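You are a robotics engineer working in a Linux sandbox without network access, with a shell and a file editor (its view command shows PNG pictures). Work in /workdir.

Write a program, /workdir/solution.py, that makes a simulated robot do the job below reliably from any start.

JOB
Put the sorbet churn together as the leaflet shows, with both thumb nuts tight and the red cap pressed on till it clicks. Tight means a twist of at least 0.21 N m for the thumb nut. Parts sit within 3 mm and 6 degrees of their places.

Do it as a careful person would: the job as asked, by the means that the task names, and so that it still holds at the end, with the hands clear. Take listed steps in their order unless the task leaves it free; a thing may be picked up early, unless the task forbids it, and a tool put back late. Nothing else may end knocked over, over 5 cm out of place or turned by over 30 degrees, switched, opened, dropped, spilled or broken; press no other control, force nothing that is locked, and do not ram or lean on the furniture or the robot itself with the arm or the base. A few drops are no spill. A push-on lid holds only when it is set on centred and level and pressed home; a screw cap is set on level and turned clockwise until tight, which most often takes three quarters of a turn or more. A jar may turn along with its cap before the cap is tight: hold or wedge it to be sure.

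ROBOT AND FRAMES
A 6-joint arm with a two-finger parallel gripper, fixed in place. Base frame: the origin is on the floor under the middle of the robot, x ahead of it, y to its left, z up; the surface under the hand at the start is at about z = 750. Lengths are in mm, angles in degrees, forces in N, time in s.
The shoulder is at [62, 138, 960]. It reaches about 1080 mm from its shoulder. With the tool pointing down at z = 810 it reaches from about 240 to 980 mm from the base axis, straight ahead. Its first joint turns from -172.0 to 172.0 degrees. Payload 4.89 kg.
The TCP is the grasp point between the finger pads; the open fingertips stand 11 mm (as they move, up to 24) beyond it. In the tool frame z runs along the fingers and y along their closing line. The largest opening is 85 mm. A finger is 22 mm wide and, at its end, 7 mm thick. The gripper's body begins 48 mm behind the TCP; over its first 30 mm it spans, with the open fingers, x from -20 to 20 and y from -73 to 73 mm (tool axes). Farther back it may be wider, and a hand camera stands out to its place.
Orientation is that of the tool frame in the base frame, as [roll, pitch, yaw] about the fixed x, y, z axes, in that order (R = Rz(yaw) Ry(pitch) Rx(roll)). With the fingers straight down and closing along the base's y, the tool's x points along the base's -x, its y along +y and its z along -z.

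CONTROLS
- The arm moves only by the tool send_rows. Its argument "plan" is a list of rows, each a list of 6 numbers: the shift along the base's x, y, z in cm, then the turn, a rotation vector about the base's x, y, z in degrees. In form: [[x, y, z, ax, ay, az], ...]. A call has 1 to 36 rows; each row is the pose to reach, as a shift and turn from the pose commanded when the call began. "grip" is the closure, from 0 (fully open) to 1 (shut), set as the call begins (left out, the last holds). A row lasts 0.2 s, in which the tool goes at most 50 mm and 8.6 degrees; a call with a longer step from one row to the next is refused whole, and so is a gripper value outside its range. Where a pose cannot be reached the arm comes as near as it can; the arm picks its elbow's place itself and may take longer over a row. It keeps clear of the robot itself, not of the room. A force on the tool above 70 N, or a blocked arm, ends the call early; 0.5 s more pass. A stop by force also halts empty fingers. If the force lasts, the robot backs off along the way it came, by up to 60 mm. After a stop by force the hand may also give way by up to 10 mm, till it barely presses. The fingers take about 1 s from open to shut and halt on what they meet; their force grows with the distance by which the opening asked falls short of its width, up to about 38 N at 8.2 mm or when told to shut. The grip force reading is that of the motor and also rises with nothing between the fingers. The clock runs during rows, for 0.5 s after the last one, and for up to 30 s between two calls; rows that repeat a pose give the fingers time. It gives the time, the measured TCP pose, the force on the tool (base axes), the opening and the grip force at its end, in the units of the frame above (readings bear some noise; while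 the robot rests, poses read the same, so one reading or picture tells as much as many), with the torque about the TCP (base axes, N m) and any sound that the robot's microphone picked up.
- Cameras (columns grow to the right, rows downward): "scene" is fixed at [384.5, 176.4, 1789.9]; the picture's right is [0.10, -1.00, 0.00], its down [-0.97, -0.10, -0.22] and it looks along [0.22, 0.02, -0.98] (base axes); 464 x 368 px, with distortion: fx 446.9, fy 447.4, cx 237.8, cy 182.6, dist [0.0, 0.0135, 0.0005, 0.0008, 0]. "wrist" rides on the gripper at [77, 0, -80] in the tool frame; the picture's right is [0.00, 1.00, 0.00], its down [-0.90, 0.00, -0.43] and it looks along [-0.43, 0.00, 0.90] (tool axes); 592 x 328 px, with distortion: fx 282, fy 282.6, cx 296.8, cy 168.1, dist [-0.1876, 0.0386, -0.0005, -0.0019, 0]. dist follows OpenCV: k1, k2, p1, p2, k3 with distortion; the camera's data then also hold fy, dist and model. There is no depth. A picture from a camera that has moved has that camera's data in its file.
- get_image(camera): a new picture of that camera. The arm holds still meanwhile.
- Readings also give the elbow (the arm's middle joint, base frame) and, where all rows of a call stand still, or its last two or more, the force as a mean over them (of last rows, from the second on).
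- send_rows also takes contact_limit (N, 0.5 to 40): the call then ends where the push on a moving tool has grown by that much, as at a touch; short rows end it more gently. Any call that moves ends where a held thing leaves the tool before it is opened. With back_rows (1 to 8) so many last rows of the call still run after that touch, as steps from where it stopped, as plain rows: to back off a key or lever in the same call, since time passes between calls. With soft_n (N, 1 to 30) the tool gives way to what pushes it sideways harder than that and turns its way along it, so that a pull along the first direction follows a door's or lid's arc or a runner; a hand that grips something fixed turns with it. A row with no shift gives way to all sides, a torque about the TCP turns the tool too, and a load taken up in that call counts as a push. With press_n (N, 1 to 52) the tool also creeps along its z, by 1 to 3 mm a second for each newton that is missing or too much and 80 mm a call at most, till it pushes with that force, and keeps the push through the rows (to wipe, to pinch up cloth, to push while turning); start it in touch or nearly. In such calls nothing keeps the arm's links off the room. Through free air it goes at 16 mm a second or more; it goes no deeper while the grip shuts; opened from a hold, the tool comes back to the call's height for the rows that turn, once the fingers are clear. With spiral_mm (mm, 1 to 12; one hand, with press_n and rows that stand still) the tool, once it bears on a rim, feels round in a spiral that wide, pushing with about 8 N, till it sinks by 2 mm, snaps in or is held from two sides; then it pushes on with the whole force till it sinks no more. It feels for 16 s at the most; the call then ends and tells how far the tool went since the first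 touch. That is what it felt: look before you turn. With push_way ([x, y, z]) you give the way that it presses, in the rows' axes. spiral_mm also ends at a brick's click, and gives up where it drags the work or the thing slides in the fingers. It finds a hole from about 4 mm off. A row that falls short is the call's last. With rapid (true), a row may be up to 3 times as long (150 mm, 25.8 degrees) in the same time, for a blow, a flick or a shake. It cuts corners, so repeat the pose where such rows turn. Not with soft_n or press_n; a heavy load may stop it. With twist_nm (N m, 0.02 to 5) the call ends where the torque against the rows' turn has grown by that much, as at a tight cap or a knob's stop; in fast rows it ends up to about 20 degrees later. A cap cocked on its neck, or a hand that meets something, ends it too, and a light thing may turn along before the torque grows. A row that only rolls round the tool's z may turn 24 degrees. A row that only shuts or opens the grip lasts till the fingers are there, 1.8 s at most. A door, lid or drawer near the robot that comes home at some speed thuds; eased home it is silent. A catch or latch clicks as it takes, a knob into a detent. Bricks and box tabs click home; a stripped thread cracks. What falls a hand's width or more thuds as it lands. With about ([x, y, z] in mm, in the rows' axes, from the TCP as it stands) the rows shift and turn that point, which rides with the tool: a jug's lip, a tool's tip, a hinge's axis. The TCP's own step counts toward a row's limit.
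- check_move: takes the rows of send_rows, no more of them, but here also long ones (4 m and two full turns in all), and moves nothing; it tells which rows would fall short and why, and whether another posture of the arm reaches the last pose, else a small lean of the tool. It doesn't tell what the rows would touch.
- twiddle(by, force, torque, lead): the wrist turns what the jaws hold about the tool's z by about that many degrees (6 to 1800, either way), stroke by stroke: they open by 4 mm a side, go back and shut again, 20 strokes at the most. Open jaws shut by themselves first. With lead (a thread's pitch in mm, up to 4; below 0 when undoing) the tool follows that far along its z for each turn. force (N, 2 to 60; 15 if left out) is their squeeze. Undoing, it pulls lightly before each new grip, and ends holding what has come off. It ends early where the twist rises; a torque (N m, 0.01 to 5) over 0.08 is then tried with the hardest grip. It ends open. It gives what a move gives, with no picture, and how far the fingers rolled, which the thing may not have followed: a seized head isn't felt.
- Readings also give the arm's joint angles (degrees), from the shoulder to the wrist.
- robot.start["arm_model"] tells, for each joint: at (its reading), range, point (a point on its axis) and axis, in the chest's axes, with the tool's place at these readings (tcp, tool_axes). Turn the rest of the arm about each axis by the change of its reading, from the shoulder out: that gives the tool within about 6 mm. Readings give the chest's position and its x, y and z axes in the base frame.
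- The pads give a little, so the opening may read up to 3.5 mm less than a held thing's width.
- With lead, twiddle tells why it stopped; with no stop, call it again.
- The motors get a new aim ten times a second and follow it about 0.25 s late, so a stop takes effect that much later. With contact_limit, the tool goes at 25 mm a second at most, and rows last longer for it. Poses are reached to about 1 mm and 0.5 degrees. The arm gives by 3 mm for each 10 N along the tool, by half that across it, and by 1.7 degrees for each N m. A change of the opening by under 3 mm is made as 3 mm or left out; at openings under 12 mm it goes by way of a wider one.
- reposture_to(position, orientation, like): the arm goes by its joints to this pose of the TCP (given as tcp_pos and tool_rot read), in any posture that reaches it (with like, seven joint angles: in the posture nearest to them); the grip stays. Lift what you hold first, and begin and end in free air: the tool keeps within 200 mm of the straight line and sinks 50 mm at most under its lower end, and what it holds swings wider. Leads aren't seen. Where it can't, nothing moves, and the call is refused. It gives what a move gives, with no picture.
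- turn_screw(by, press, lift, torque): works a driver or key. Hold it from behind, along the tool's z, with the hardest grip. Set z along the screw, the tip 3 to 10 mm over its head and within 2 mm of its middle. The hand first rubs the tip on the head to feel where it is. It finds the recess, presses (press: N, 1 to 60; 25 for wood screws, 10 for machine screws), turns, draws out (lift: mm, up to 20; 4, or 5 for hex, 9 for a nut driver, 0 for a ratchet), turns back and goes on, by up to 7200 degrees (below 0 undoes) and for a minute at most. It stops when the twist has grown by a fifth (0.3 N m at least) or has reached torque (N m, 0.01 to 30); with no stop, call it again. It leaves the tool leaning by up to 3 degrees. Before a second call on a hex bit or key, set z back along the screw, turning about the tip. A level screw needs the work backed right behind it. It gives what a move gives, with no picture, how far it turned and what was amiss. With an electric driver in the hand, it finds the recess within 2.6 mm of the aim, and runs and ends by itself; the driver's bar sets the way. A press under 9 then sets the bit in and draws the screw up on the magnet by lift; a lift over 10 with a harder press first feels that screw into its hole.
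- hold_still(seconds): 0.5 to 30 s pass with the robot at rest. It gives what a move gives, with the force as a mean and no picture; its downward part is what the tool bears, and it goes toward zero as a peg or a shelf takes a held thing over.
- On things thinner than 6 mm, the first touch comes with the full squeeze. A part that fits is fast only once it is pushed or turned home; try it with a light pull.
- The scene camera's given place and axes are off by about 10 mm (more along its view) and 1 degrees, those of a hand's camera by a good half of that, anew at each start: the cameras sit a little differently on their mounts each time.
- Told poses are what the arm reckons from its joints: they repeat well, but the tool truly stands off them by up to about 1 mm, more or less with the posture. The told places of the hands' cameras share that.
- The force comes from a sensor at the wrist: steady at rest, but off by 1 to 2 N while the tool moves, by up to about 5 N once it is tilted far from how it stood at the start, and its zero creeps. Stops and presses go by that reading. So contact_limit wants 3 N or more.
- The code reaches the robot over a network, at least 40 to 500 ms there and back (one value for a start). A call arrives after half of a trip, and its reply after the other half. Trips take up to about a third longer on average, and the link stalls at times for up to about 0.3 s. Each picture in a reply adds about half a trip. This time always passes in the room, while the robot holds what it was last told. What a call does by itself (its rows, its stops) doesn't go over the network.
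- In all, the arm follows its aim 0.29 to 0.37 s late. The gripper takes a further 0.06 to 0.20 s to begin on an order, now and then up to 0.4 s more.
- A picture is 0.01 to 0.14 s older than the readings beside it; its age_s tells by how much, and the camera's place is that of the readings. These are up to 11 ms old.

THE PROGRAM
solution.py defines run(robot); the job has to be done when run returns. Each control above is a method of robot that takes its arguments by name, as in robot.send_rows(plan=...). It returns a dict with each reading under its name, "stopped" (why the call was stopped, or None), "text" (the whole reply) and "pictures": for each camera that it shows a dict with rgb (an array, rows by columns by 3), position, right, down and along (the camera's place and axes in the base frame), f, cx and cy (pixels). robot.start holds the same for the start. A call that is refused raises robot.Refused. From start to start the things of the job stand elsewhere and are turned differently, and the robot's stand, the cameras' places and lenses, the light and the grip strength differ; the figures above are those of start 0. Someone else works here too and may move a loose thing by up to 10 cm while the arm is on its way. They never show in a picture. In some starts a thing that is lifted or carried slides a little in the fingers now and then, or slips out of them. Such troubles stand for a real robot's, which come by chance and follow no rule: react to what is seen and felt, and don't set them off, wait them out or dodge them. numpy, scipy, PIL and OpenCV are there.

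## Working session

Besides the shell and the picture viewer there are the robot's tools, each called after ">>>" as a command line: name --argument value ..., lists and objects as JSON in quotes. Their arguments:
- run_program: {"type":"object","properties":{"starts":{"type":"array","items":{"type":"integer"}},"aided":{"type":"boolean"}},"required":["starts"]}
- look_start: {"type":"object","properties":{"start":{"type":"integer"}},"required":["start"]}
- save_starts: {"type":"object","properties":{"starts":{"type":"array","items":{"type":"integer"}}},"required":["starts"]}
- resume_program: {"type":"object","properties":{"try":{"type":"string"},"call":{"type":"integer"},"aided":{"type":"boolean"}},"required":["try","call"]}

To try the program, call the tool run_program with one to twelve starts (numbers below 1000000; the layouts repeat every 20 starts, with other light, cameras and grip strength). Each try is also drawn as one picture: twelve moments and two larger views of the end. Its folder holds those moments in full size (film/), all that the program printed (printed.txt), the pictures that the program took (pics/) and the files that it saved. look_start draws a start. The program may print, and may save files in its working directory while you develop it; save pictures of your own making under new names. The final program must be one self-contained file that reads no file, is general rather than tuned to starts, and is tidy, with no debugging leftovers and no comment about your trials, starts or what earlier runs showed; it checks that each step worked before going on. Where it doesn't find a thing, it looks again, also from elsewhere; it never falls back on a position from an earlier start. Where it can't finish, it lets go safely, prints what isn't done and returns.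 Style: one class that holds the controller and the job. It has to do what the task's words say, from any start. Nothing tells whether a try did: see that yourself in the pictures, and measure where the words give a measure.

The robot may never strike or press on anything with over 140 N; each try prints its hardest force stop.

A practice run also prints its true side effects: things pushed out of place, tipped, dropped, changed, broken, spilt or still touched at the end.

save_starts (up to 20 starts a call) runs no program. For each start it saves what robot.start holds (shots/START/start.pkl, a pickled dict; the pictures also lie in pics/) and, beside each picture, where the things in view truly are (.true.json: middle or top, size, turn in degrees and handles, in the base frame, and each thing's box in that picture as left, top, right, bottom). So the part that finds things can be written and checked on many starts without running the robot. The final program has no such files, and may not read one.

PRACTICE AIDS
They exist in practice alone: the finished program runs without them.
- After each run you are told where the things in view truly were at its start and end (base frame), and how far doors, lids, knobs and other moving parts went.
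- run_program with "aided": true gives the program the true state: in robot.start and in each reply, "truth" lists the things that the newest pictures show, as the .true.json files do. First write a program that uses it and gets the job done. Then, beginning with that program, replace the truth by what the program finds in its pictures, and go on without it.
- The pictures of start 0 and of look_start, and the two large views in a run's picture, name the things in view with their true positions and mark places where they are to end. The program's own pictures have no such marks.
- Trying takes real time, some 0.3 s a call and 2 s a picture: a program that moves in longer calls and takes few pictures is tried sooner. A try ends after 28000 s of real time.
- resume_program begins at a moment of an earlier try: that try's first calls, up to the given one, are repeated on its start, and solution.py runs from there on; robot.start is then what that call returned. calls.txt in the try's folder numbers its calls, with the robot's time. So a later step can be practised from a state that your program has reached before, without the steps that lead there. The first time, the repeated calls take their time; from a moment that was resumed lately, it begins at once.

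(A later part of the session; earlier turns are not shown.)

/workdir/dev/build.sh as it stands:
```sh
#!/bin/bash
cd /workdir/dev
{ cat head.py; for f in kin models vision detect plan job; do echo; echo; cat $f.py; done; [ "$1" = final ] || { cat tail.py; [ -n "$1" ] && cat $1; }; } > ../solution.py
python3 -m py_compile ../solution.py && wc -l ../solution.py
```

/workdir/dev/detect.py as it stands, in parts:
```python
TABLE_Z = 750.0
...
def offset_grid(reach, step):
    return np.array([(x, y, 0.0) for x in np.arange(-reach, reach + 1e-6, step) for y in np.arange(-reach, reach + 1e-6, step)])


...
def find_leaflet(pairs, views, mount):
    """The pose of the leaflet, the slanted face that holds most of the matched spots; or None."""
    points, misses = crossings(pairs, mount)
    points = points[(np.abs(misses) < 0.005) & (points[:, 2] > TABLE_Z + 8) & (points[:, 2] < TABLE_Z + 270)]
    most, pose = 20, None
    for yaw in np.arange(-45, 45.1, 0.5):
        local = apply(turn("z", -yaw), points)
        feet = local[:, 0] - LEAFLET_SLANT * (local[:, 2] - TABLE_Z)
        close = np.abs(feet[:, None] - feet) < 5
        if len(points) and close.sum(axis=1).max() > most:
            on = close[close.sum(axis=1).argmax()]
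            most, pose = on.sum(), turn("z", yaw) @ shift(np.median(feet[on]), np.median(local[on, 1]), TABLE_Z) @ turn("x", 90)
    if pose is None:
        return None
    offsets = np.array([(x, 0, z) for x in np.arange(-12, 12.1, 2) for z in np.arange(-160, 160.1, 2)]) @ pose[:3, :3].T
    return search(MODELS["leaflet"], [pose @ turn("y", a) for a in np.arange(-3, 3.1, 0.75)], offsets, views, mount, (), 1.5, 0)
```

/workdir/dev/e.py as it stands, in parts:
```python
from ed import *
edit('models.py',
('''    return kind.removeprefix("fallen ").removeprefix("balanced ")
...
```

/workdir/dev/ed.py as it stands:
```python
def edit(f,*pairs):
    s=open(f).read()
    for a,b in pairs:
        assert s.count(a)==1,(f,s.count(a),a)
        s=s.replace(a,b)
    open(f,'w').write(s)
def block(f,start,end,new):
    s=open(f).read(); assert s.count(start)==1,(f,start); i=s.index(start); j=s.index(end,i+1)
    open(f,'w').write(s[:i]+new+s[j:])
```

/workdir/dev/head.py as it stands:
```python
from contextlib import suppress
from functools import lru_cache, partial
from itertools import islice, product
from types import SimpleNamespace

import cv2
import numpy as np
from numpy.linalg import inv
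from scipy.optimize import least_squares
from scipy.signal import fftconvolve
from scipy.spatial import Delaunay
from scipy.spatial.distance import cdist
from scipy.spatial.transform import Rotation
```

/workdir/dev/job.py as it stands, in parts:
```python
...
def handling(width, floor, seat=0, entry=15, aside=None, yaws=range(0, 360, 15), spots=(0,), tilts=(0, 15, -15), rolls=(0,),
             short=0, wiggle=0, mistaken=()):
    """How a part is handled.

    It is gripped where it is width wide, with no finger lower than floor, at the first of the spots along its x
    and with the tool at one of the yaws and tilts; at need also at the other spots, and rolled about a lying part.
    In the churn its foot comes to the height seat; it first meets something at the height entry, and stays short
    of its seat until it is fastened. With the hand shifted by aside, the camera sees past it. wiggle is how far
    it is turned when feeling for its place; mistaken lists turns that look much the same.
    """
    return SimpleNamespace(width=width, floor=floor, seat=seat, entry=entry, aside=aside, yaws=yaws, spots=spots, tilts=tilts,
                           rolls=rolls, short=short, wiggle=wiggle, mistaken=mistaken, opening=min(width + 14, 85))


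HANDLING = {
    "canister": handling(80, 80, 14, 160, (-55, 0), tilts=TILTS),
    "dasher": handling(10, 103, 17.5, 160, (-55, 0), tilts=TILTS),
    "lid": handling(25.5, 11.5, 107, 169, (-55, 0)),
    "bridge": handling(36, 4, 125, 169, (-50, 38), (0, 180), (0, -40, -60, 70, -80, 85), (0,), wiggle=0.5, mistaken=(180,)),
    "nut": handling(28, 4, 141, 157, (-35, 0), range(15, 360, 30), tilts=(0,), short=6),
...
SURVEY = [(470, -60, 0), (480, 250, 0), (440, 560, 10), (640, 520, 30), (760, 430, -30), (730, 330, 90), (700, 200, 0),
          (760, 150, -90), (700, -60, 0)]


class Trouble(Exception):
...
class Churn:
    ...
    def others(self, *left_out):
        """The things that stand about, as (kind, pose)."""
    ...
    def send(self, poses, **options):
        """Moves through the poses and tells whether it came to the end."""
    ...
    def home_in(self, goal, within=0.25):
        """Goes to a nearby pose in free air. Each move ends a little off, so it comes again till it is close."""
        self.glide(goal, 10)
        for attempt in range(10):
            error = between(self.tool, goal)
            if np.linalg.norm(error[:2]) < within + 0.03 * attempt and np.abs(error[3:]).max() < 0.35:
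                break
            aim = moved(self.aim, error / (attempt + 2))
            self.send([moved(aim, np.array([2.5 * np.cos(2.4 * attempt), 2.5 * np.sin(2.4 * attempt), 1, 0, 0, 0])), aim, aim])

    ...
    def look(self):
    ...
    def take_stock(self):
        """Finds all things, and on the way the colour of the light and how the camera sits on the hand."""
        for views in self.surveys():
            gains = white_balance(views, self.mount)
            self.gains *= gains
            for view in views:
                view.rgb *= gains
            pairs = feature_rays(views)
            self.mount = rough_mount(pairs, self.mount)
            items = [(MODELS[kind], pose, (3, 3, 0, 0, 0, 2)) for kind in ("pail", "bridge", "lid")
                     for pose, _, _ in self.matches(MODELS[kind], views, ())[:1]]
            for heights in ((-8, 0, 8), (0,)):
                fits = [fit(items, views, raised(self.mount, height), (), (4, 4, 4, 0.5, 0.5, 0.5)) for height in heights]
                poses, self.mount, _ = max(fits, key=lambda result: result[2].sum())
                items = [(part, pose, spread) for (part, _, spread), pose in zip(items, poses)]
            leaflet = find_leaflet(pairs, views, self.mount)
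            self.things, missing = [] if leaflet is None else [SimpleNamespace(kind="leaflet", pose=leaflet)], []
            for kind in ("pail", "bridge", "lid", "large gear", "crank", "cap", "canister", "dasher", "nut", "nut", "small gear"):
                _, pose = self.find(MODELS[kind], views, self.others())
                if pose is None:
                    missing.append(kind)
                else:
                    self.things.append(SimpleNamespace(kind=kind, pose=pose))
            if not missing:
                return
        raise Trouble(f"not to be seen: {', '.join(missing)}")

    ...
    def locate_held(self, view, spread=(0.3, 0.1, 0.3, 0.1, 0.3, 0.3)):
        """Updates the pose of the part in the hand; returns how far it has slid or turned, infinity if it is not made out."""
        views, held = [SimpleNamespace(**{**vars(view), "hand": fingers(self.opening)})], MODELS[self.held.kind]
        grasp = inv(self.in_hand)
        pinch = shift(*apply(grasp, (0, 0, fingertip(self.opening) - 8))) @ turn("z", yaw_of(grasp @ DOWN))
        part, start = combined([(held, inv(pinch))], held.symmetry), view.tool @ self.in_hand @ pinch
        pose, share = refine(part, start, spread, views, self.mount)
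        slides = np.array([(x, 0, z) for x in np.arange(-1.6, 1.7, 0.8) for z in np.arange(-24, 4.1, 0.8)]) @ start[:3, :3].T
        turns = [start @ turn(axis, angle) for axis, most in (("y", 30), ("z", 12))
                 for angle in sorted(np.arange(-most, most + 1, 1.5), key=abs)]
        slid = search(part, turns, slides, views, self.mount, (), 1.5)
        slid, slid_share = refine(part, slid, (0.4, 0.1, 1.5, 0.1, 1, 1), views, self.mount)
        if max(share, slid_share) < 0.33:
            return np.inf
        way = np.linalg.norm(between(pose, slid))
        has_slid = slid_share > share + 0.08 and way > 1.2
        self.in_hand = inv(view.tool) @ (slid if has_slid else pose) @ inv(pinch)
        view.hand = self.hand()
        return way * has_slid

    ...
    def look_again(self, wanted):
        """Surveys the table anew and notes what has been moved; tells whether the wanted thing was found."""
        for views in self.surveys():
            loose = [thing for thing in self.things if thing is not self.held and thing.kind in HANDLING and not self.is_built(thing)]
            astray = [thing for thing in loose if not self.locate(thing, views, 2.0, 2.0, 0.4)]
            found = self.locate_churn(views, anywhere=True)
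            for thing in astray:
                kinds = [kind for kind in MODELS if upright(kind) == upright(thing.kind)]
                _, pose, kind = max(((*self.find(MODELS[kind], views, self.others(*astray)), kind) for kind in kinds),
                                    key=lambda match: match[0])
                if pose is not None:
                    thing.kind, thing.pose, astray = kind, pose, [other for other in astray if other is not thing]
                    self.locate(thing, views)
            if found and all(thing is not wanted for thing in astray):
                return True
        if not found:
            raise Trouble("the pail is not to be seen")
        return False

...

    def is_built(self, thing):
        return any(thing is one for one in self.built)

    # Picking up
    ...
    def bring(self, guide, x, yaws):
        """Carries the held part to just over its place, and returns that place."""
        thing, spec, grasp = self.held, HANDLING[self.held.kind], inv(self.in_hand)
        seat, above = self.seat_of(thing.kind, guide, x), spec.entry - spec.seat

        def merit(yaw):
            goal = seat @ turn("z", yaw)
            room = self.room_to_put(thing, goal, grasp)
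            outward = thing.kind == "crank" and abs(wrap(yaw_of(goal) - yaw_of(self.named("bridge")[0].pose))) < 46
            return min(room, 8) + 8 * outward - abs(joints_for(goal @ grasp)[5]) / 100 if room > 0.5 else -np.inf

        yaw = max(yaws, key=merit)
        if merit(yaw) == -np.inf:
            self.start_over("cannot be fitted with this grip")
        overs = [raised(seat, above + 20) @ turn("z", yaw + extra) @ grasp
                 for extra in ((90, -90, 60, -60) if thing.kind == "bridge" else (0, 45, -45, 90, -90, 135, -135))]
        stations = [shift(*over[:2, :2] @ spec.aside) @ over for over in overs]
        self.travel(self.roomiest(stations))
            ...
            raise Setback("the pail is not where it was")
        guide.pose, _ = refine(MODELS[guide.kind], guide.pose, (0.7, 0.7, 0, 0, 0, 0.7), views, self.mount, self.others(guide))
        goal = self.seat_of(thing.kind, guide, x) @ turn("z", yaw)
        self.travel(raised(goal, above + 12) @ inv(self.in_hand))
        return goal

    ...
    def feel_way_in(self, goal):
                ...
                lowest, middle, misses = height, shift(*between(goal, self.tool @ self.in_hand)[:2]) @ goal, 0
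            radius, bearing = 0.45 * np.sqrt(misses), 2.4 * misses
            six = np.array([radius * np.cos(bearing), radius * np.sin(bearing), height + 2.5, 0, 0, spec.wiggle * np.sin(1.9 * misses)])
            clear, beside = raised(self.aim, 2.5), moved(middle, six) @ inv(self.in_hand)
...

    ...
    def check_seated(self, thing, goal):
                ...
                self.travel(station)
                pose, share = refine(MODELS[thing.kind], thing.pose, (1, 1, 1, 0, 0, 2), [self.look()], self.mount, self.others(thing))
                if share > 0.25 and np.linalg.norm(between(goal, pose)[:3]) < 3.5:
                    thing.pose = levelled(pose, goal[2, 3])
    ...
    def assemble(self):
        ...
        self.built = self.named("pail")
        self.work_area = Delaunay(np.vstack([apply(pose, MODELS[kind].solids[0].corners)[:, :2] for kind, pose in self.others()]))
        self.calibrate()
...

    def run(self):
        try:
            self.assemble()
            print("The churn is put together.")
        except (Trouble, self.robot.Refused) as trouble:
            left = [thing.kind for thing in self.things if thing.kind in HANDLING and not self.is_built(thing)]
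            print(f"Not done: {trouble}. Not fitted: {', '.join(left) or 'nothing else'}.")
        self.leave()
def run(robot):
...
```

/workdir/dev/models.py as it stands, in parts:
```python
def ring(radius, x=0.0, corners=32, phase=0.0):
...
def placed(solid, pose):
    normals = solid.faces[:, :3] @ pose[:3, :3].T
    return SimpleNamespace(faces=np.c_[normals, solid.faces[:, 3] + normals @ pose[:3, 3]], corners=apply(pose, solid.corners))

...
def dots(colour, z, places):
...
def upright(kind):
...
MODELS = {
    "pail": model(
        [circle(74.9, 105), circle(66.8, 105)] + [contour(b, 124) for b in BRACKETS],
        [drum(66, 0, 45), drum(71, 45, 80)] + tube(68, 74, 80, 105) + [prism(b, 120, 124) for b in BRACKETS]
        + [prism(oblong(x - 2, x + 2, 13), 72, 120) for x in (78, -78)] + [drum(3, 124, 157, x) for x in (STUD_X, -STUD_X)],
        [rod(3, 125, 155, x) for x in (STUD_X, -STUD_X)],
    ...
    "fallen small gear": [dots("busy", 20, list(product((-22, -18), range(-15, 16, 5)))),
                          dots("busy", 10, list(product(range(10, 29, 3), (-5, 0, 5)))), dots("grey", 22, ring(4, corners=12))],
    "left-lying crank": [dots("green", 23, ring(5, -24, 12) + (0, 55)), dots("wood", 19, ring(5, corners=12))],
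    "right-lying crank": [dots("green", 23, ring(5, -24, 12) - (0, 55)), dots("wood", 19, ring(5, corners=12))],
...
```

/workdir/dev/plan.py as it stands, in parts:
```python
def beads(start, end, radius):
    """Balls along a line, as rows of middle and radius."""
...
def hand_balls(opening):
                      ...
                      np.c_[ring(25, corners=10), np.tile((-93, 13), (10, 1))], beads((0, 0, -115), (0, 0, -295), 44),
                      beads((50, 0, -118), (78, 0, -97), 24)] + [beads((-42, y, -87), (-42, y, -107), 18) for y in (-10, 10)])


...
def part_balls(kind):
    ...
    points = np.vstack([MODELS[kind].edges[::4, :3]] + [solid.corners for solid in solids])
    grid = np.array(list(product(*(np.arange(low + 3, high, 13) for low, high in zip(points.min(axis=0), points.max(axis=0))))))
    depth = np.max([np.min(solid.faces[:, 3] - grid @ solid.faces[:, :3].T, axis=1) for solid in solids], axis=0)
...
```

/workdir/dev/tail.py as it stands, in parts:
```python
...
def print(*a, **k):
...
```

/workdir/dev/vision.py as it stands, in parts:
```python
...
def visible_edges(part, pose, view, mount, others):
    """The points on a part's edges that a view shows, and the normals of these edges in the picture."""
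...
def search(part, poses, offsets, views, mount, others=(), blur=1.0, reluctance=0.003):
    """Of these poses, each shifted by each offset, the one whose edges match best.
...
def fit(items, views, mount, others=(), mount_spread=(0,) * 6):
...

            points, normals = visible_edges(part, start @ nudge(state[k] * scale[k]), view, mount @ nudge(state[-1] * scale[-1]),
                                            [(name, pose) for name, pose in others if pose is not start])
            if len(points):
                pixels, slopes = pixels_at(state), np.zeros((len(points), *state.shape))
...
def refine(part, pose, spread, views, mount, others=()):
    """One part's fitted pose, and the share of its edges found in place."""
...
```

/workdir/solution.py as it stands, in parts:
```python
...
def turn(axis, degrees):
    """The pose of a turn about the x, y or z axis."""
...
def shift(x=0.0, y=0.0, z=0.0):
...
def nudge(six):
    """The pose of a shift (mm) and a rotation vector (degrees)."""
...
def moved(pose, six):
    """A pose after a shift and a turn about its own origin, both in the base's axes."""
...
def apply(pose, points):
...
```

```bash
cd /workdir/dev; cat > e90.py <<'E'
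from ed import *
edit('models.py',
('''    return SimpleNamespace(faces=np.c_[normals, solid.faces[:, 3] + normals @ pose[:3, 3]], corners=apply(pose, solid.corners))''',
'''    offsets = solid.faces[:, 3] + normals @ pose[:3, 3]
    return SimpleNamespace(faces=np.c_[normals, offsets], corners=apply(pose, solid.corners))'''),
('''(-5, 0, 5)))), dots("grey", 22, ring(4, corners=12))],''','''(-5, 0, 5)))),
                          dots("grey", 22, ring(4, corners=12))],'''))
edit('vision.py',
('''            points, normals = visible_edges(part, start @ nudge(state[k] * scale[k]), view, mount @ nudge(state[-1] * scale[-1]),
                                            [(name, pose) for name, pose in others if pose is not start])''',
'''            points, normals = visible_edges(part, start @ nudge(state[k] * scale[k]), view,
                                            mount @ nudge(state[-1] * scale[-1]),
                                            [(name, pose) for name, pose in others if pose is not start])'''))
edit('detect.py',
('''    return np.array([(x, y, 0.0) for x in np.arange(-reach, reach + 1e-6, step) for y in np.arange(-reach, reach + 1e-6, step)])''',
'''    ways = np.arange(-reach, reach + 1e-6, step)
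    return np.array(list(product(ways, ways, [0.0])))'''),
('''            most, pose = on.sum(), turn("z", yaw) @ shift(np.median(feet[on]), np.median(local[on, 1]), TABLE_Z) @ turn("x", 90)''',
'''            most = on.sum()
            pose = turn("z", yaw) @ shift(np.median(feet[on]), np.median(local[on, 1]), TABLE_Z) @ turn("x", 90)'''),
('''    return search(MODELS["leaflet"], [pose @ turn("y", a) for a in np.arange(-3, 3.1, 0.75)], offsets, views, mount, (), 1.5, 0)''',
'''    poses = [pose @ turn("y", angle) for angle in np.arange(-3, 3.1, 0.75)]
    return search(MODELS["leaflet"], poses, offsets, views, mount, (), 1.5, 0)'''))
edit('plan.py',
('''                      beads((50, 0, -118), (78, 0, -97), 24)] + [beads(''','''                      beads((50, 0, -118), (78, 0, -97), 24)]
                     + [beads('''),
('''    grid = np.array(list(product(*(np.arange(low + 3, high, 13) for low, high in zip(points.min(axis=0), points.max(axis=0))))))''',
'''    spans = zip(points.min(axis=0), points.max(axis=0))
    grid = np.array(list(product(*(np.arange(low + 3, high, 13) for low, high in spans))))'''))
edit('job.py',
('''yaws=yaws, spots=spots, tilts=tilts,
                           rolls=rolls, short=short, wiggle=wiggle, mistaken=mistaken, opening=min(width + 14, 85))''',
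'''yaws=yaws, spots=spots,
                           tilts=tilts, rolls=rolls, short=short, wiggle=wiggle, mistaken=mistaken,
                           opening=min(width + 14, 85))'''),
('''            self.send([moved(aim, np.array([2.5 * np.cos(2.4 * attempt), 2.5 * np.sin(2.4 * attempt), 1, 0, 0, 0])), aim, aim])''',
'''            detour = shift(2.5 * np.cos(2.4 * attempt), 2.5 * np.sin(2.4 * attempt), 1) @ aim
            self.send([detour, aim, aim])'''),
('''            for kind in ("pail", "bridge", "lid", "large gear", "crank", "cap", "canister", "dasher", "nut", "nut", "small gear"):''',
'''            for kind in PLAINEST_FIRST:'''),
('''          (760, 150, -90), (700, -60, 0)]
''','''          (760, 150, -90), (700, -60, 0)]
PLAINEST_FIRST = ("pail", "bridge", "lid", "large gear", "crank", "cap", "canister", "dasher", "nut", "nut", "small gear")
'''),
('''"""Updates the pose of the part in the hand; returns how far it has slid or turned, infinity if it is not made out."""''',
'''"""Updates the pose of the part in the hand; returns how far it has slid or turned, infinity if it is not seen."""'''),
('''            loose = [thing for thing in self.things if thing is not self.held and thing.kind in HANDLING and not self.is_built(thing)]
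''','''            loose = [thing for thing in self.unfitted() if thing is not self.held]
'''),
('''    def is_built(self, thing):
        return any(thing is one for one in self.built)
''','''    def unfitted(self):
        return [thing for thing in self.things if thing.kind in HANDLING and all(thing is not one for one in self.built)]
'''),
('''        guide.pose, _ = refine(MODELS[guide.kind], guide.pose, (0.7, 0.7, 0, 0, 0, 0.7), views, self.mount, self.others(guide))''',
'''        guide.pose, _ = refine(MODELS[guide.kind], guide.pose, (0.7, 0.7, 0, 0, 0, 0.7), views, self.mount,
                               self.others(guide))'''),
('''            radius, bearing = 0.45 * np.sqrt(misses), 2.4 * misses
            six = np.array([radius * np.cos(bearing), radius * np.sin(bearing), height + 2.5, 0, 0, spec.wiggle * np.sin(1.9 * misses)])''',
'''            radius, bearing, twist = 0.45 * np.sqrt(misses), 2.4 * misses, spec.wiggle * np.sin(1.9 * misses)
            six = np.array([radius * np.cos(bearing), radius * np.sin(bearing), height + 2.5, 0, 0, twist])'''),
('''                pose, share = refine(MODELS[thing.kind], thing.pose, (1, 1, 1, 0, 0, 2), [self.look()], self.mount, self.others(thing))''',
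'''                pose, share = refine(MODELS[thing.kind], thing.pose, (1, 1, 1, 0, 0, 2), [self.look()], self.mount,
                                     self.others(thing))'''),
('''        self.work_area = Delaunay(np.vstack([apply(pose, MODELS[kind].solids[0].corners)[:, :2] for kind, pose in self.others()]))''',
'''        feet = [apply(pose, MODELS[kind].solids[0].corners)[:, :2] for kind, pose in self.others()]
        self.work_area = Delaunay(np.vstack(feet))'''),
('''            left = [thing.kind for thing in self.things if thing.kind in HANDLING and not self.is_built(thing)]
''','''            left = [upright(thing.kind) for thing in self.unfitted()]
'''))
s=open('head.py').read()
open('head.py','w').write('''"""Puts the sorbet churn together.

The wrist camera surveys the table, and edge models of the parts are fitted to its pictures. The parts then go on
in the leaflet's order: canister, dasher, lid, bridge, thumb nuts, large gear, red cap, small gear, crank. Each is
looked at before it is gripped, in the hand and after it is let go, and is lowered into place by feel.

Poses are 4 x 4 matrices, in the base frame unless said otherwise; lengths are in mm and angles in degrees.
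"""
'''+s)
for f,t in (('kin','Poses and the arm'),('models','Shapes of the parts and the fingers'),('vision','Fitting shapes to pictures'),
            ('detect','Finding things on the table'),('plan','Clearances and paths'),('job','Handling the parts')):
    s=open(f+'.py').read()
    open(f+'.py','w').write(f'# {t}\n\n'+s)
E
python3 e90.py; grep -n is_built *.py | grep -v '^old\|^e[0-9]' | head; ./build.sh final; python3 unused.py; awk 'length>125' ../solution.py | wc -l; cat tail.py | head -80; ls ../start0/pics; ls /workdir
```

```text
mkres.py:18:        if not self.is_built(s[0]):
x7.py:12:        if not self.is_built(s[0]):
1549 ../solution.py
method __init__
def run
0


# ---- dev tail ----
import pickle, time, traceback, sys
LOG = open('log.txt', 'w'); VIEWS = []; FITS = []
def _f(p): return ' '.join(f'{v:.1f}' for v in np.r_[p[:3, 3], Rotation.from_matrix(p[:3, :3]).as_euler('xyz', degrees=True)])
def _v(a, n=1): return ','.join(f'{v:.{n}f}' for v in a)
def L(*a): print(*a, file=LOG, flush=True)
class Proxy:
    def __init__(s, r): s.r = r; s.start = r.start; s.Refused = r.Refused; s.n = 0; s.job = None; s.texts = []
    def __getattr__(s, name):
        def call(**kw):
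            out = getattr(s.r, name)(**kw); s.n += 1
            s.texts.append((s.n, name, kw, {k: v for k, v in out.items() if k != 'pictures'}))
            if name != 'get_image':
                o = {k: (round(v, 2) if isinstance(v, float) else v) for k, v in kw.items() if k != 'plan'}
                pl = f"{len(kw['plan'])}r[{_v(np.array(kw['plan'][-1]) * [10, 10, 10, 1, 1, 1])}]" if 'plan' in kw else name
                extra = ' | '.join(l for l in out['text'].split('\n') if l.split(':')[0] not in ('time', 'tcp_pos', 'tool_rot', 'ft_force', 'ft_torque', 'grip_width', 'grip_force', 'joint angles', 'elbow', 'chest position', 'chest axes'))
                L(f"#{s.n} t{out.get('time')} {pl} {o or ''} p={_v(out['tcp_pos'])} r={_v(out['tool_rot'])} F={_v(out['ft_force'])} T={_v(out['ft_torque'], 2)} w={out['grip_width']} {extra}")
            return out
        return call
def _name(part): return next((k for k, m in MODELS.items() if m is part), 'whole')
_make_view, _fit = make_view, fit
def make_view(picture, tool, opening, gains):
    v = _make_view(picture, tool, opening, gains); v.n = PROXY.n; VIEWS.append(SimpleNamespace(n=v.n, tool=v.tool, hand=v.hand))
    L(f'view {v.n} cam-in-tool {_f(inv(tool) @ camera_pose(picture))}'); return v
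def fit(items, views, mount, others=(), mount_spread=(0,) * 6):
    out = _fit(items, views, mount, others, mount_spread)
    FITS.append(dict(names=[_name(i[0]) for i in items], parts=[i[0] if _name(i[0]) == 'whole' else None for i in items], before=[i[1] for i in items], poses=out[0], mount=out[1], shares=out[2], views=[v.n for v in views], others=list(others), hands=[v.hand for v in views[-1:]]))
    if len(items) == 1 and not any(mount_spread): L(f"fit{len(FITS) - 1} {_name(items[0][0])} v{[v.n for v in views][-3:]} {_f(out[0][0])} d={_v(between(items[0][1], out[0][0]))} s={out[2][0]:.2f}")
    else: L(f"fit{len(FITS) - 1} mount {_f(out[1])} s={_v(out[2], 2)}")
    return out
_print = print
def print(*a, **k):
    _print(*a, **k)
    if 'file' not in k: _print('>>', *a, file=LOG, flush=True)
def _trace(name):
    f = getattr(Churn, name)
    def g(self, *a, **k):
        L('==', name, *[x.kind for x in a if hasattr(x, 'kind')]); return f(self, *a, **k)
    setattr(Churn, name, g)
for _n in ('pick', 'fit_part', 'insert', 'calibrate', 'screw', 'look_again', 'set_down', 'let_go', 'bring', 'press', 'check_seated', 'leave', 'square_up', 'draw_out', 'stand_up', 'close_views', 'look_at_seat'):
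    if hasattr(Churn, _n): _trace(_n)
_ho = Churn.height_over
def height_over(self, goal):
    if sys._getframe(1).f_code.co_name == 'feel_way_in' and getattr(self, '_last', None) != PROXY.n and self.reading['stopped']: self._last = PROXY.n; L('HEIGHT', self.held.kind, _v(between(goal, self.tool @ self.in_hand)))
    return _ho(self, goal)
Churn.height_over = height_over
_lh = Churn.locate_held
def locate_held(self, *a):
    b = self.in_hand; r = _lh(self, *a)
    if r: L('SLID', round(r, 1), self.held.kind, _f(inv(b) @ self.in_hand))
    return r
Churn.locate_held = locate_held
_run = run
def run(robot):
    global PROXY
    PROXY = Proxy(robot)
    try: _run(PROXY)
    except Exception: L(traceback.format_exc()); _print('CRASH', traceback.format_exc()[-600:])
    import resource; L('RSS', resource.getrusage(resource.RUSAGE_SELF).ru_maxrss // 1024, 'cpu', round(time.process_time()))
    pickle.dump(dict(views={v.n: dict(tool=v.tool, hand=v.hand) for v in VIEWS}, fits=FITS, texts=PROXY.texts), open('log.pkl', 'wb'))
000_scene.json
000_scene.png
000_wrist.json
000_wrist.png
__pycache__
dev
pics
runs
shots
solution.py
start0
```

```bash
cd /workdir/dev; cat > e91.py <<'E'
from ed import *
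edit('job.py',
('''    def run(self):
        try:
            self.assemble()
            print("The churn is put together.")
        except (Trouble, self.robot.Refused) as trouble:
''','''    def run(self):
        """Does the job. Whatever goes wrong, the hand ends empty and out of the way."""
        try:
            self.assemble()
            print("The churn is put together.")
        except Exception as trouble:
'''))
edit('mkres.py',('if not self.is_built(s[0]):','if all(s[0] is not b for b in self.built):'))
E
python3 e91.py; ./build.sh
```

```text
1612 ../solution.py
```

>>> run_program --starts '[112,113,114,115,116,117,118,119,120,121,122,123]'

```text
start 112: the program ran to its end; ended at 1206 s after 389 calls; force stops 0; side effects: none; picture: runs/042_start112/film.png
truly, at the start (base frame, mm): churn pail middle [648.0, 136.0, 828.0], turned -5.0 degrees; churn canister middle [672.0, 281.0, 800.0], turned 90.0 degrees; churn dasher middle [809.0, 379.0, 825.0], turned -172.0 degrees; canister lid middle [544.0, 366.0, 762.0], turned -144.0 degrees; gear bridge middle [486.0, 184.0, 773.0], turned -87.0 degrees; large gear middle [493.0, -109.0, 760.0], turned 98.0 degrees; small gear middle [668.0, -142.0, 778.0], turned -173.0 degrees; churn crank middle [773.0, -11.0, 772.0], turned 80.0 degrees; thumb nut middle [603.0, -90.0, 758.0], turned 72.0 degrees; thumb nut middle [528.0, -9.0, 758.0], turned 134.0 degrees; shaft cap middle [718.0, -27.0, 757.0], turned 19.0 degrees
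truly, at the end (base frame, mm): churn pail middle [648.0, 136.0, 828.0], turned -6.0 degrees; churn canister middle [649.0, 136.0, 814.0], turned 53.0 degrees; canister lid middle [649.0, 137.0, 869.0], turned 174.0 degrees; gear bridge middle [648.0, 136.0, 898.0], turned 174.0 degrees; large gear middle [649.0, 137.0, 901.0], turned 84.0 degrees; small gear middle [604.0, 140.0, 919.0], turned -96.0 degrees; churn crank middle [577.0, 143.0, 949.0], turned 174.0 degrees; thumb nut middle [736.0, 128.0, 899.0], turned 77.0 degrees; thumb nut middle [560.0, 145.0, 899.0], turned 140.0 degrees; shaft cap middle [649.0, 136.0, 918.0], turned 28.0 degrees
Trying again: the small gear has slipped out of the fingers.
The churn is put together.

start 113: the program ran to its end; ended at 1320 s after 406 calls; force stops 0; side effects: none; picture: runs/042_start113/film.png
truly, at the start (base frame, mm): churn pail middle [796.0, 131.0, 828.0], turned -83.0 degrees; churn canister middle [908.0, 350.0, 800.0], turned 57.0 degrees; churn dasher middle [677.0, 482.0, 825.0], turned 7.0 degrees; canister lid middle [754.0, 344.0, 762.0], turned -133.0 degrees; gear bridge middle [576.0, 231.0, 773.0], turned 96.0 degrees; large gear middle [817.0, -46.0, 760.0], turned -113.0 degrees; small gear middle [839.0, -148.0, 778.0], turned 111.0 degrees; churn crank middle [697.0, -100.0, 772.0], turned -93.0 degrees; thumb nut middle [672.0, 33.0, 758.0], turned 179.0 degrees; thumb nut middle [646.0, 287.0, 758.0], turned -54.0 degrees; shaft cap middle [665.0, 95.0, 757.0], turned 86.0 degrees
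truly, at the end (base frame, mm): churn pail middle [796.0, 131.0, 828.0], turned -83.0 degrees; churn canister middle [796.0, 132.0, 814.0], turned 154.0 degrees; canister lid middle [796.0, 131.0, 869.0], turned -141.0 degrees; gear bridge middle [796.0, 132.0, 898.0], turned -83.0 degrees; large gear middle [796.0, 132.0, 901.0], turned 97.0 degrees; small gear middle [802.0, 87.0, 919.0], turned -173.0 degrees; churn crank middle [805.0, 60.0, 949.0], turned -83.0 degrees; thumb nut middle [806.0, 44.0, 899.0], turned 85.0 degrees; thumb nut middle [785.0, 218.0, 899.0], turned -68.0 degrees; shaft cap middle [796.0, 132.0, 918.0], turned -162.0 degrees
The churn is put together.

start 114: the program ran to its end; ended at 1112 s after 408 calls; force stops 0; side effects: none; picture: runs/042_start114/film.png
truly, at the start (base frame, mm): churn pail middle [716.0, 288.0, 828.0], turned 1.0 degrees; churn canister middle [905.0, 478.0, 800.0], turned -101.0 degrees; churn dasher middle [599.0, 509.0, 825.0], turned 175.0 degrees; canister lid middle [762.0, 466.0, 762.0], turned 163.0 degrees; gear bridge middle [550.0, 301.0, 773.0], turned 81.0 degrees; large gear middle [767.0, 75.0, 760.0], turned -36.0 degrees; small gear middle [532.0, -26.0, 778.0], turned 45.0 degrees; churn crank middle [730.0, -26.0, 772.0], turned 121.0 degrees; thumb nut middle [600.0, 50.0, 758.0], turned 76.0 degrees; thumb nut middle [657.0, 163.0, 758.0], turned -4.0 degrees; shaft cap middle [581.0, -77.0, 757.0], turned -160.0 degrees
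truly, at the end (base frame, mm): churn pail middle [716.0, 288.0, 828.0], turned 1.0 degrees; churn canister middle [716.0, 288.0, 814.0], turned 49.0 degrees; canister lid middle [716.0, 289.0, 869.0], turned 151.0 degrees; gear bridge middle [715.0, 289.0, 898.0], turned 1.0 degrees; large gear middle [716.0, 289.0, 901.0], turned 1.0 degrees; small gear middle [760.0, 289.0, 919.0], turned 90.0 degrees; churn crank middle [787.0, 289.0, 949.0], turned 0.0 degrees; thumb nut middle [628.0, 287.0, 899.0], turned 82.0 degrees; thumb nut middle [804.0, 289.0, 899.0], turned -42.0 degrees; shaft cap middle [716.0, 289.0, 918.0], turned -114.0 degrees
The churn is put together.

start 115: the program ran to its end; ended at 1395 s after 476 calls; force stops 0; side effects: none; picture: runs/042_start115/film.png
truly, at the start (base frame, mm): churn pail middle [727.0, 276.0, 828.0], turned -91.0 degrees; churn canister middle [890.0, 422.0, 800.0], turned 77.0 degrees; churn dasher middle [825.0, 549.0, 825.0], turned -106.0 degrees; canister lid middle [672.0, 506.0, 762.0], turned -31.0 degrees; gear bridge middle [540.0, 233.0, 773.0], turned -89.0 degrees; large gear middle [733.0, 107.0, 760.0], turned 80.0 degrees; small gear middle [666.0, -13.0, 778.0], turned -62.0 degrees; churn crank middle [594.0, 116.0, 772.0], turned -94.0 degrees; thumb nut middle [541.0, -11.0, 758.0], turned 32.0 degrees; thumb nut middle [601.0, -14.0, 758.0], turned 179.0 degrees; shaft cap middle [599.0, -74.0, 757.0], turned -110.0 degrees
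truly, at the end (base frame, mm): churn pail middle [727.0, 276.0, 828.0], turned -90.0 degrees; churn canister middle [727.0, 275.0, 814.0], turned 167.0 degrees; canister lid middle [728.0, 276.0, 869.0], turned -47.0 degrees; gear bridge middle [727.0, 277.0, 898.0], turned -90.0 degrees; large gear middle [728.0, 276.0, 901.0], turned 178.0 degrees; small gear middle [727.0, 231.0, 919.0], turned -1.0 degrees; churn crank middle [727.0, 204.0, 949.0], turned -91.0 degrees; thumb nut middle [727.0, 188.0, 899.0], turned 109.0 degrees; thumb nut middle [728.0, 364.0, 899.0], turned -114.0 degrees; shaft cap middle [728.0, 276.0, 918.0], turned -81.0 degrees
Trying again: the large gear has slipped out of the fingers.
The churn is put together.

start 116: the program ran to its end; ended at 1056 s after 386 calls; force stops 0; side effects: none; picture: runs/042_start116/film.png
truly, at the start (base frame, mm): churn pail middle [719.0, 273.0, 828.0], turned -88.0 degrees; churn canister middle [886.0, 438.0, 800.0], turned -158.0 degrees; churn dasher middle [701.0, 459.0, 825.0], turned 40.0 degrees; canister lid middle [558.0, 519.0, 762.0], turned -94.0 degrees; gear bridge middle [567.0, 336.0, 773.0], turned -112.0 degrees; large gear middle [649.0, 15.0, 760.0], turned -4.0 degrees; small gear middle [824.0, 60.0, 778.0], turned 174.0 degrees; churn crank middle [529.0, -42.0, 772.0], turned -59.0 degrees; thumb nut middle [523.0, 173.0, 758.0], turned 60.0 degrees; thumb nut middle [605.0, 168.0, 758.0], turned 11.0 degrees; shaft cap middle [752.0, -77.0, 757.0], turned -104.0 degrees
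truly, at the end (base frame, mm): churn pail middle [719.0, 273.0, 828.0], turned -87.0 degrees; churn canister middle [719.0, 273.0, 814.0], turned -66.0 degrees; canister lid middle [719.0, 273.0, 869.0], turned -106.0 degrees; gear bridge middle [720.0, 273.0, 898.0], turned -87.0 degrees; large gear middle [720.0, 273.0, 901.0], turned 93.0 degrees; small gear middle [722.0, 228.0, 919.0], turned 93.0 degrees; churn crank middle [724.0, 201.0, 949.0], turned -87.0 degrees; thumb nut middle [723.0, 185.0, 899.0], turned 113.0 degrees; thumb nut middle [715.0, 361.0, 899.0], turned 65.0 degrees; shaft cap middle [719.0, 273.0, 918.0], turned -71.0 degrees
Trying again: the nut is not where it was.
The churn is put together.

start 117: the program ran to its end; ended at 1160 s after 383 calls; force stops 0; side effects: none; picture: runs/042_start117/film.png
truly, at the start (base frame, mm): churn pail middle [697.0, 107.0, 828.0], turned -92.0 degrees; churn canister middle [847.0, 334.0, 800.0], turned -101.0 degrees; churn dasher middle [724.0, 334.0, 825.0], turned -46.0 degrees; canister lid middle [685.0, 456.0, 762.0], turned 84.0 degrees; gear bridge middle [568.0, 192.0, 773.0], turned -99.0 degrees; large gear middle [799.0, -57.0, 760.0], turned 98.0 degrees; small gear middle [564.0, -98.0, 778.0], turned -139.0 degrees; churn crank middle [673.0, -168.0, 772.0], turned 106.0 degrees; thumb nut middle [546.0, -4.0, 758.0], turned -153.0 degrees; thumb nut middle [603.0, -36.0, 758.0], turned 172.0 degrees; shaft cap middle [724.0, -24.0, 757.0], turned -119.0 degrees
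truly, at the end (base frame, mm): churn pail middle [697.0, 108.0, 828.0], turned -92.0 degrees; churn canister middle [697.0, 107.0, 814.0], turned -118.0 degrees; canister lid middle [697.0, 107.0, 869.0], turned 52.0 degrees; gear bridge middle [698.0, 108.0, 898.0], turned 88.0 degrees; large gear middle [697.0, 107.0, 901.0], turned 178.0 degrees; small gear middle [699.0, 153.0, 919.0], turned 179.0 degrees; churn crank middle [700.0, 180.0, 949.0], turned 89.0 degrees; thumb nut middle [694.0, 20.0, 899.0], turned -165.0 degrees; thumb nut middle [700.0, 196.0, 899.0], turned -131.0 degrees; shaft cap middle [697.0, 107.0, 918.0], turned 43.0 degrees
The churn is put together.

start 118: the program ran to its end; ended at 1091 s after 411 calls; force stops 0; side effects: none; picture: runs/042_start118/film.png
truly, at the start (base frame, mm): churn pail middle [763.0, 267.0, 828.0], turned -97.0 degrees; churn canister middle [879.0, 569.0, 800.0], turned 21.0 degrees; churn dasher middle [698.0, 455.0, 825.0], turned -172.0 degrees; canister lid middle [557.0, 484.0, 762.0], turned -156.0 degrees; gear bridge middle [620.0, 290.0, 773.0], turned -83.0 degrees; large gear middle [565.0, 103.0, 760.0], turned 57.0 degrees; small gear middle [774.0, 123.0, 778.0], turned -102.0 degrees; churn crank middle [667.0, 83.0, 772.0], turned 168.0 degrees; thumb nut middle [613.0, -72.0, 758.0], turned 17.0 degrees; thumb nut middle [766.0, 34.0, 758.0], turned 120.0 degrees; shaft cap middle [678.0, -11.0, 757.0], turned -141.0 degrees
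truly, at the end (base frame, mm): churn pail middle [762.0, 268.0, 828.0], turned -97.0 degrees; churn canister middle [762.0, 268.0, 814.0], turned -168.0 degrees; canister lid middle [763.0, 268.0, 869.0], turned 179.0 degrees; gear bridge middle [762.0, 268.0, 898.0], turned -96.0 degrees; large gear middle [763.0, 268.0, 901.0], turned 84.0 degrees; small gear middle [758.0, 223.0, 919.0], turned 83.0 degrees; churn crank middle [754.0, 196.0, 949.0], turned -97.0 degrees; thumb nut middle [752.0, 180.0, 899.0], turned 74.0 degrees; thumb nut middle [772.0, 355.0, 899.0], turned 162.0 degrees; shaft cap middle [763.0, 268.0, 918.0], turned -102.0 degrees
Trying again: the lid is not where it was.
The churn is put together.

start 119: the program ran to its end; ended at 1088 s after 380 calls; force stops 0; side effects: none; picture: runs/042_start119/film.png
truly, at the start (base frame, mm): churn pail middle [665.0, 251.0, 828.0], turned -93.0 degrees; churn canister middle [815.0, 414.0, 800.0], turned -30.0 degrees; churn dasher middle [768.0, 539.0, 825.0], turned 111.0 degrees; canister lid middle [508.0, 411.0, 762.0], turned 156.0 degrees; gear bridge middle [530.0, 211.0, 773.0], turned -99.0 degrees; large gear middle [708.0, 91.0, 760.0], turned 17.0 degrees; small gear middle [624.0, 29.0, 778.0], turned 177.0 degrees; churn crank middle [442.0, -41.0, 772.0], turned 93.0 degrees; thumb nut middle [599.0, 115.0, 758.0], turned -5.0 degrees; thumb nut middle [565.0, -15.0, 758.0], turned 97.0 degrees; shaft cap middle [579.0, -57.0, 757.0], turned -79.0 degrees
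truly, at the end (base frame, mm): churn pail middle [665.0, 252.0, 828.0], turned -93.0 degrees; churn canister middle [665.0, 252.0, 814.0], turned -32.0 degrees; canister lid middle [665.0, 253.0, 869.0], turned 143.0 degrees; gear bridge middle [665.0, 252.0, 898.0], turned -93.0 degrees; large gear middle [665.0, 253.0, 901.0], turned 87.0 degrees; small gear middle [663.0, 208.0, 919.0], turned -91.0 degrees; churn crank middle [663.0, 180.0, 949.0], turned -91.0 degrees; thumb nut middle [669.0, 340.0, 899.0], turned 102.0 degrees; thumb nut middle [661.0, 164.0, 899.0], turned -134.0 degrees; shaft cap middle [665.0, 252.0, 918.0], turned -53.0 degrees
Trying again: the nut has slipped out of the fingers.
The churn is put together.

start 120: the program ran to its end; ended at 1196 s after 401 calls; force stops 0; side effects: none; picture: runs/042_start120/film.png
truly, at the start (base frame, mm): churn pail middle [718.0, 169.0, 828.0], turned -103.0 degrees; churn canister middle [870.0, 458.0, 800.0], turned 85.0 degrees; churn dasher middle [755.0, 528.0, 825.0], turned -158.0 degrees; canister lid middle [673.0, 366.0, 762.0], turned 34.0 degrees; gear bridge middle [574.0, 157.0, 773.0], turned -92.0 degrees; large gear middle [682.0, -49.0, 760.0], turned 3.0 degrees; small gear middle [789.0, -105.0, 778.0], turned -37.0 degrees; churn crank middle [592.0, -31.0, 772.0], turned 3.0 degrees; thumb nut middle [537.0, 357.0, 758.0], turned -152.0 degrees; thumb nut middle [576.0, -120.0, 758.0], turned -70.0 degrees; shaft cap middle [516.0, 202.0, 757.0], turned 96.0 degrees
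truly, at the end (base frame, mm): churn pail middle [718.0, 169.0, 828.0], turned -103.0 degrees; churn canister middle [718.0, 169.0, 814.0], turned -168.0 degrees; canister lid middle [719.0, 169.0, 869.0], turned 20.0 degrees; gear bridge middle [718.0, 169.0, 898.0], turned 77.0 degrees; large gear middle [719.0, 168.0, 901.0], turned 77.0 degrees; small gear middle [728.0, 213.0, 919.0], turned -103.0 degrees; churn crank middle [734.0, 239.0, 949.0], turned 77.0 degrees; thumb nut middle [738.0, 255.0, 899.0], turned -145.0 degrees; thumb nut middle [698.0, 83.0, 899.0], turned 5.0 degrees; shaft cap middle [719.0, 169.0, 918.0], turned 79.0 degrees
Trying again: the fingers missed the lid.
The churn is put together.

start 121: the program ran to its end; ended at 1230 s after 431 calls; force stops 0; side effects: none; picture: runs/042_start121/film.png
truly, at the start (base frame, mm): churn pail middle [673.0, 206.0, 828.0], turned -88.0 degrees; churn canister middle [597.0, 510.0, 800.0], turned -11.0 degrees; churn dasher middle [805.0, 491.0, 825.0], turned -148.0 degrees; canister lid middle [583.0, 384.0, 762.0], turned -66.0 degrees; gear bridge middle [532.0, 169.0, 773.0], turned -76.0 degrees; large gear middle [710.0, -66.0, 760.0], turned 20.0 degrees; small gear middle [531.0, -124.0, 778.0], turned -18.0 degrees; churn crank middle [622.0, -6.0, 772.0], turned -67.0 degrees; thumb nut middle [594.0, -80.0, 758.0], turned 102.0 degrees; thumb nut middle [513.0, -13.0, 758.0], turned 169.0 degrees; shaft cap middle [484.0, -84.0, 757.0], turned -177.0 degrees; leaflet middle [891.0, 91.0, 883.0], turned -89.0 degrees
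truly, at the end (base frame, mm): churn pail middle [673.0, 207.0, 828.0], turned -88.0 degrees; churn canister middle [673.0, 207.0, 814.0], turned -39.0 degrees; canister lid middle [674.0, 207.0, 869.0], turned -95.0 degrees; gear bridge middle [673.0, 206.0, 898.0], turned 92.0 degrees; large gear middle [674.0, 207.0, 901.0], turned 91.0 degrees; small gear middle [672.0, 251.0, 919.0], turned 92.0 degrees; churn crank middle [671.0, 278.0, 949.0], turned 92.0 degrees; thumb nut middle [676.0, 119.0, 899.0], turned -8.0 degrees; thumb nut middle [671.0, 295.0, 899.0], turned -131.0 degrees; shaft cap middle [673.0, 207.0, 918.0], turned -145.0 degrees; leaflet middle [891.0, 91.0, 883.0], turned -89.0 degrees
The churn is put together.

start 122: the program ran to its end; ended at 1144 s after 402 calls; force stops 0; side effects: none; picture: runs/042_start122/film.png
truly, at the start (base frame, mm): churn pail middle [767.0, 278.0, 828.0], turned -90.0 degrees; churn canister middle [779.0, 437.0, 800.0], turned 175.0 degrees; churn dasher middle [907.0, 502.0, 825.0], turned 65.0 degrees; canister lid middle [629.0, 497.0, 762.0], turned -101.0 degrees; gear bridge middle [652.0, 289.0, 773.0], turned -89.0 degrees; large gear middle [709.0, 46.0, 760.0], turned -68.0 degrees; small gear middle [883.0, 363.0, 778.0], turned -36.0 degrees; churn crank middle [600.0, 42.0, 772.0], turned -51.0 degrees; thumb nut middle [595.0, 153.0, 758.0], turned -51.0 degrees; thumb nut middle [684.0, -65.0, 758.0], turned -82.0 degrees; shaft cap middle [802.0, -1.0, 757.0], turned -61.0 degrees
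truly, at the end (base frame, mm): churn pail middle [767.0, 278.0, 828.0], turned -89.0 degrees; churn canister middle [767.0, 278.0, 814.0], turned 149.0 degrees; canister lid middle [767.0, 278.0, 869.0], turned -114.0 degrees; gear bridge middle [767.0, 278.0, 898.0], turned -89.0 degrees; large gear middle [766.0, 279.0, 901.0], turned -89.0 degrees; small gear middle [768.0, 233.0, 919.0], turned 180.0 degrees; churn crank middle [768.0, 206.0, 949.0], turned -90.0 degrees; thumb nut middle [766.0, 366.0, 899.0], turned -16.0 degrees; thumb nut middle [768.0, 190.0, 899.0], turned -8.0 degrees; shaft cap middle [767.0, 278.0, 918.0], turned -67.0 degrees
Trying again: the fingers missed the cap.
The churn is put together.

start 123: the program ran to its end; ended at 1120 s after 372 calls; force stops 0; side effects: none; picture: runs/042_start123/film.png
truly, at the start (base frame, mm): churn pail middle [681.0, 290.0, 828.0], turned -176.0 degrees; churn canister middle [816.0, 518.0, 800.0], turned 178.0 degrees; churn dasher middle [663.0, 551.0, 825.0], turned -122.0 degrees; canister lid middle [545.0, 508.0, 762.0], turned 163.0 degrees; gear bridge middle [514.0, 293.0, 773.0], turned -84.0 degrees; large gear middle [746.0, 137.0, 760.0], turned -86.0 degrees; small gear middle [592.0, 14.0, 778.0], turned 120.0 degrees; churn crank middle [650.0, 144.0, 772.0], turned 127.0 degrees; thumb nut middle [534.0, 75.0, 758.0], turned 177.0 degrees; thumb nut middle [658.0, 23.0, 758.0], turned -91.0 degrees; shaft cap middle [483.0, 32.0, 757.0], turned 117.0 degrees
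truly, at the end (base frame, mm): churn pail middle [682.0, 290.0, 828.0], turned -176.0 degrees; churn canister middle [682.0, 291.0, 814.0], turned -88.0 degrees; canister lid middle [682.0, 290.0, 869.0], turned 150.0 degrees; gear bridge middle [681.0, 290.0, 898.0], turned -176.0 degrees; large gear middle [682.0, 290.0, 901.0], turned -85.0 degrees; small gear middle [637.0, 287.0, 919.0], turned 94.0 degrees; churn crank middle [610.0, 285.0, 949.0], turned -176.0 degrees; thumb nut middle [594.0, 284.0, 899.0], turned 169.0 degrees; thumb nut middle [769.0, 296.0, 899.0], turned -97.0 degrees; shaft cap middle [682.0, 290.0, 918.0], turned 152.0 degrees
The churn is put together.
```

```bash
cd /workdir/runs; for d in 042_start1{12,13,19,22}; do echo $d; grep twiddle $d/log.txt | grep -o "torque': [0-9.]*\|T=[^ ]*\|stopped: [^|]*\|fingers rolled: [^|]*" | tr '\n' ' ' | cut -c1-900; echo; done; grep -c "snap\|click" 042_start1*/log.txt | tr '\n' ' '; echo; grep -h -B3 "missed the" 042_start12[02]/log.txt | cut -c1-220
```

```text
042_start112
torque': 0.3 T=0.06,0.12,-0.05 fingers rolled: 720.0  torque': 0.3 T=0.03,0.01,-0.01 fingers rolled: 720.0  torque': 0.3 T=0.03,0.00,-0.02 fingers rolled: 720.0  torque': 0.3 T=0.05,0.11,-0.03 fingers rolled: 30.0  stopped: the twist at the wrist rose to the torque asked for torque': 0.3 T=-0.01,0.09,-0.04 fingers rolled: 720.0  torque': 0.3 T=0.07,0.11,-0.02 fingers rolled: 720.0  torque': 0.3 T=0.04,0.12,-0.01 fingers rolled: 720.0  torque': 0.3 T=0.07,0.10,-0.04 fingers rolled: 7.0  stopped: the twist at the wrist rose to the torque asked for 

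042_start113
torque': 0.3 T=0.01,0.04,0.00 fingers rolled: 720.0  torque': 0.3 T=-0.03,0.00,0.00 fingers rolled: 720.0  torque': 0.3 T=0.00,0.10,0.00 fingers rolled: 720.0  torque': 0.3 T=-0.08,0.05,0.02 fingers rolled: 37.0  stopped: the twist at the wrist rose to the torque asked for torque': 0.3 T=-0.04,0.09,0.03 fingers rolled: 720.0  torque': 0.3 T=-0.09,0.09,0.02 fingers rolled: 720.0  torque': 0.3 T=-0.09,0.14,0.02 fingers rolled: 720.0  torque': 0.3 T=-0.09,0.08,0.02 fingers rolled: 37.0  stopped: the twist at the wrist rose to the torque asked for 

042_start119
torque': 0.3 T=0.00,-0.11,0.01 fingers rolled: 720.0  torque': 0.3 T=-0.07,-0.04,0.00 fingers rolled: 720.0  torque': 0.3 T=0.01,0.00,0.00 fingers rolled: 720.0  torque': 0.3 T=0.01,-0.01,0.00 fingers rolled: 31.0  stopped: the twist at the wrist rose to the torque asked for torque': 0.3 T=-0.10,0.02,-0.01 fingers rolled: 720.0  torque': 0.3 T=-0.06,0.00,0.00 fingers rolled: 720.0  torque': 0.3 T=-0.04,0.02,0.00 fingers rolled: 720.0  torque': 0.3 T=-0.01,0.02,-0.01 fingers rolled: 26.0  stopped: the twist at the wrist rose to the torque asked for 

042_start122
torque': 0.3 T=-0.05,0.04,0.01 fingers rolled: 720.0  torque': 0.3 T=-0.07,-0.02,0.01 fingers rolled: 720.0  torque': 0.3 T=-0.02,0.02,0.01 fingers rolled: 720.0  torque': 0.3 T=0.00,-0.07,0.00 fingers rolled: 31.0  stopped: the twist at the wrist rose to the torque asked for torque': 0.3 T=-0.14,-0.06,0.02 fingers rolled: 720.0  torque': 0.3 T=0.00,0.05,0.02 fingers rolled: 720.0  torque': 0.3 T=-0.07,0.04,0.00 fingers rolled: 720.0  torque': 0.3 T=-0.06,0.12,0.01 fingers rolled: 26.0  stopped: the twist at the wrist rose to the torque asked for 

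042_start112/log.txt:1 042_start113/log.txt:1 042_start114/log.txt:1 042_start115/log.txt:1 042_start116/log.txt:1 042_start117/log.txt:1 042_start118/log.txt:1 042_start119/log.txt:1 042_start120/log.txt:1 042_start121/log.txt:1 042_start122/log.txt:1 042_start123/log.txt:1 
#109 t277.5 2r[0.0,0.0,0.0,0.0,0.0,0.0] {'grip': 0.54} p=672.6,365.6,786.0 r=-180.0,0.1,-165.0 F=0.4,-0.2,0.5 T=0.00,0.06,0.02 w=39.9 mean force: [0.17, 0.11, 0.5] | joints allow a turn about the tool's z of: [170.0, -18
#110 t278.8 2r[0.0,0.0,0.0,0.0,0.0,0.0]  p=672.6,365.7,786.0 r=-180.0,0.1,-165.0 F=0.1,0.0,0.6 T=-0.02,0.02,0.01 w=39.9 mean force: [0.16, 0.12, 0.48] | joints allow a turn about the tool's z of: [170.0, -180.0]
#111 t281.5 9r[0.0,0.0,45.0,0.0,0.0,0.0]  p=671.9,365.5,830.8 r=-180.0,0.1,-165.0 F=-0.1,0.4,-0.5 T=-0.03,-0.01,-0.01 w=39.9 joints allow a turn about the tool's z of: [170.0, -180.0]
>> Trying again: the fingers missed the lid.
--
#292 t932.7 2r[0.0,0.0,0.0,0.0,0.0,0.0] {'grip': 0.63} p=801.6,-1.4,777.7 r=-180.0,0.0,165.3 F=0.2,0.7,-0.2 T=-0.09,0.01,0.01 w=31.9 mean force: [0.3, 0.58, -0.32] | joints allow a turn about the tool's z of: [170.0, -18
#293 t933.9 2r[0.0,0.0,0.0,0.0,0.0,0.0]  p=801.5,-1.4,777.7 r=-180.0,0.0,165.3 F=0.2,0.6,-0.4 T=-0.09,0.01,0.00 w=31.9 mean force: [0.3, 0.6, -0.35] | joints allow a turn about the tool's z of: [170.0, -180.0]
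#294 t936.4 9r[0.0,0.0,45.0,0.0,0.0,0.0]  p=801.8,-1.2,822.3 r=-180.0,0.0,165.3 F=1.2,0.4,-0.3 T=-0.06,0.17,-0.01 w=32.3 joints allow a turn about the tool's z of: [170.0, -180.0]
>> Trying again: the fingers missed the cap.
```

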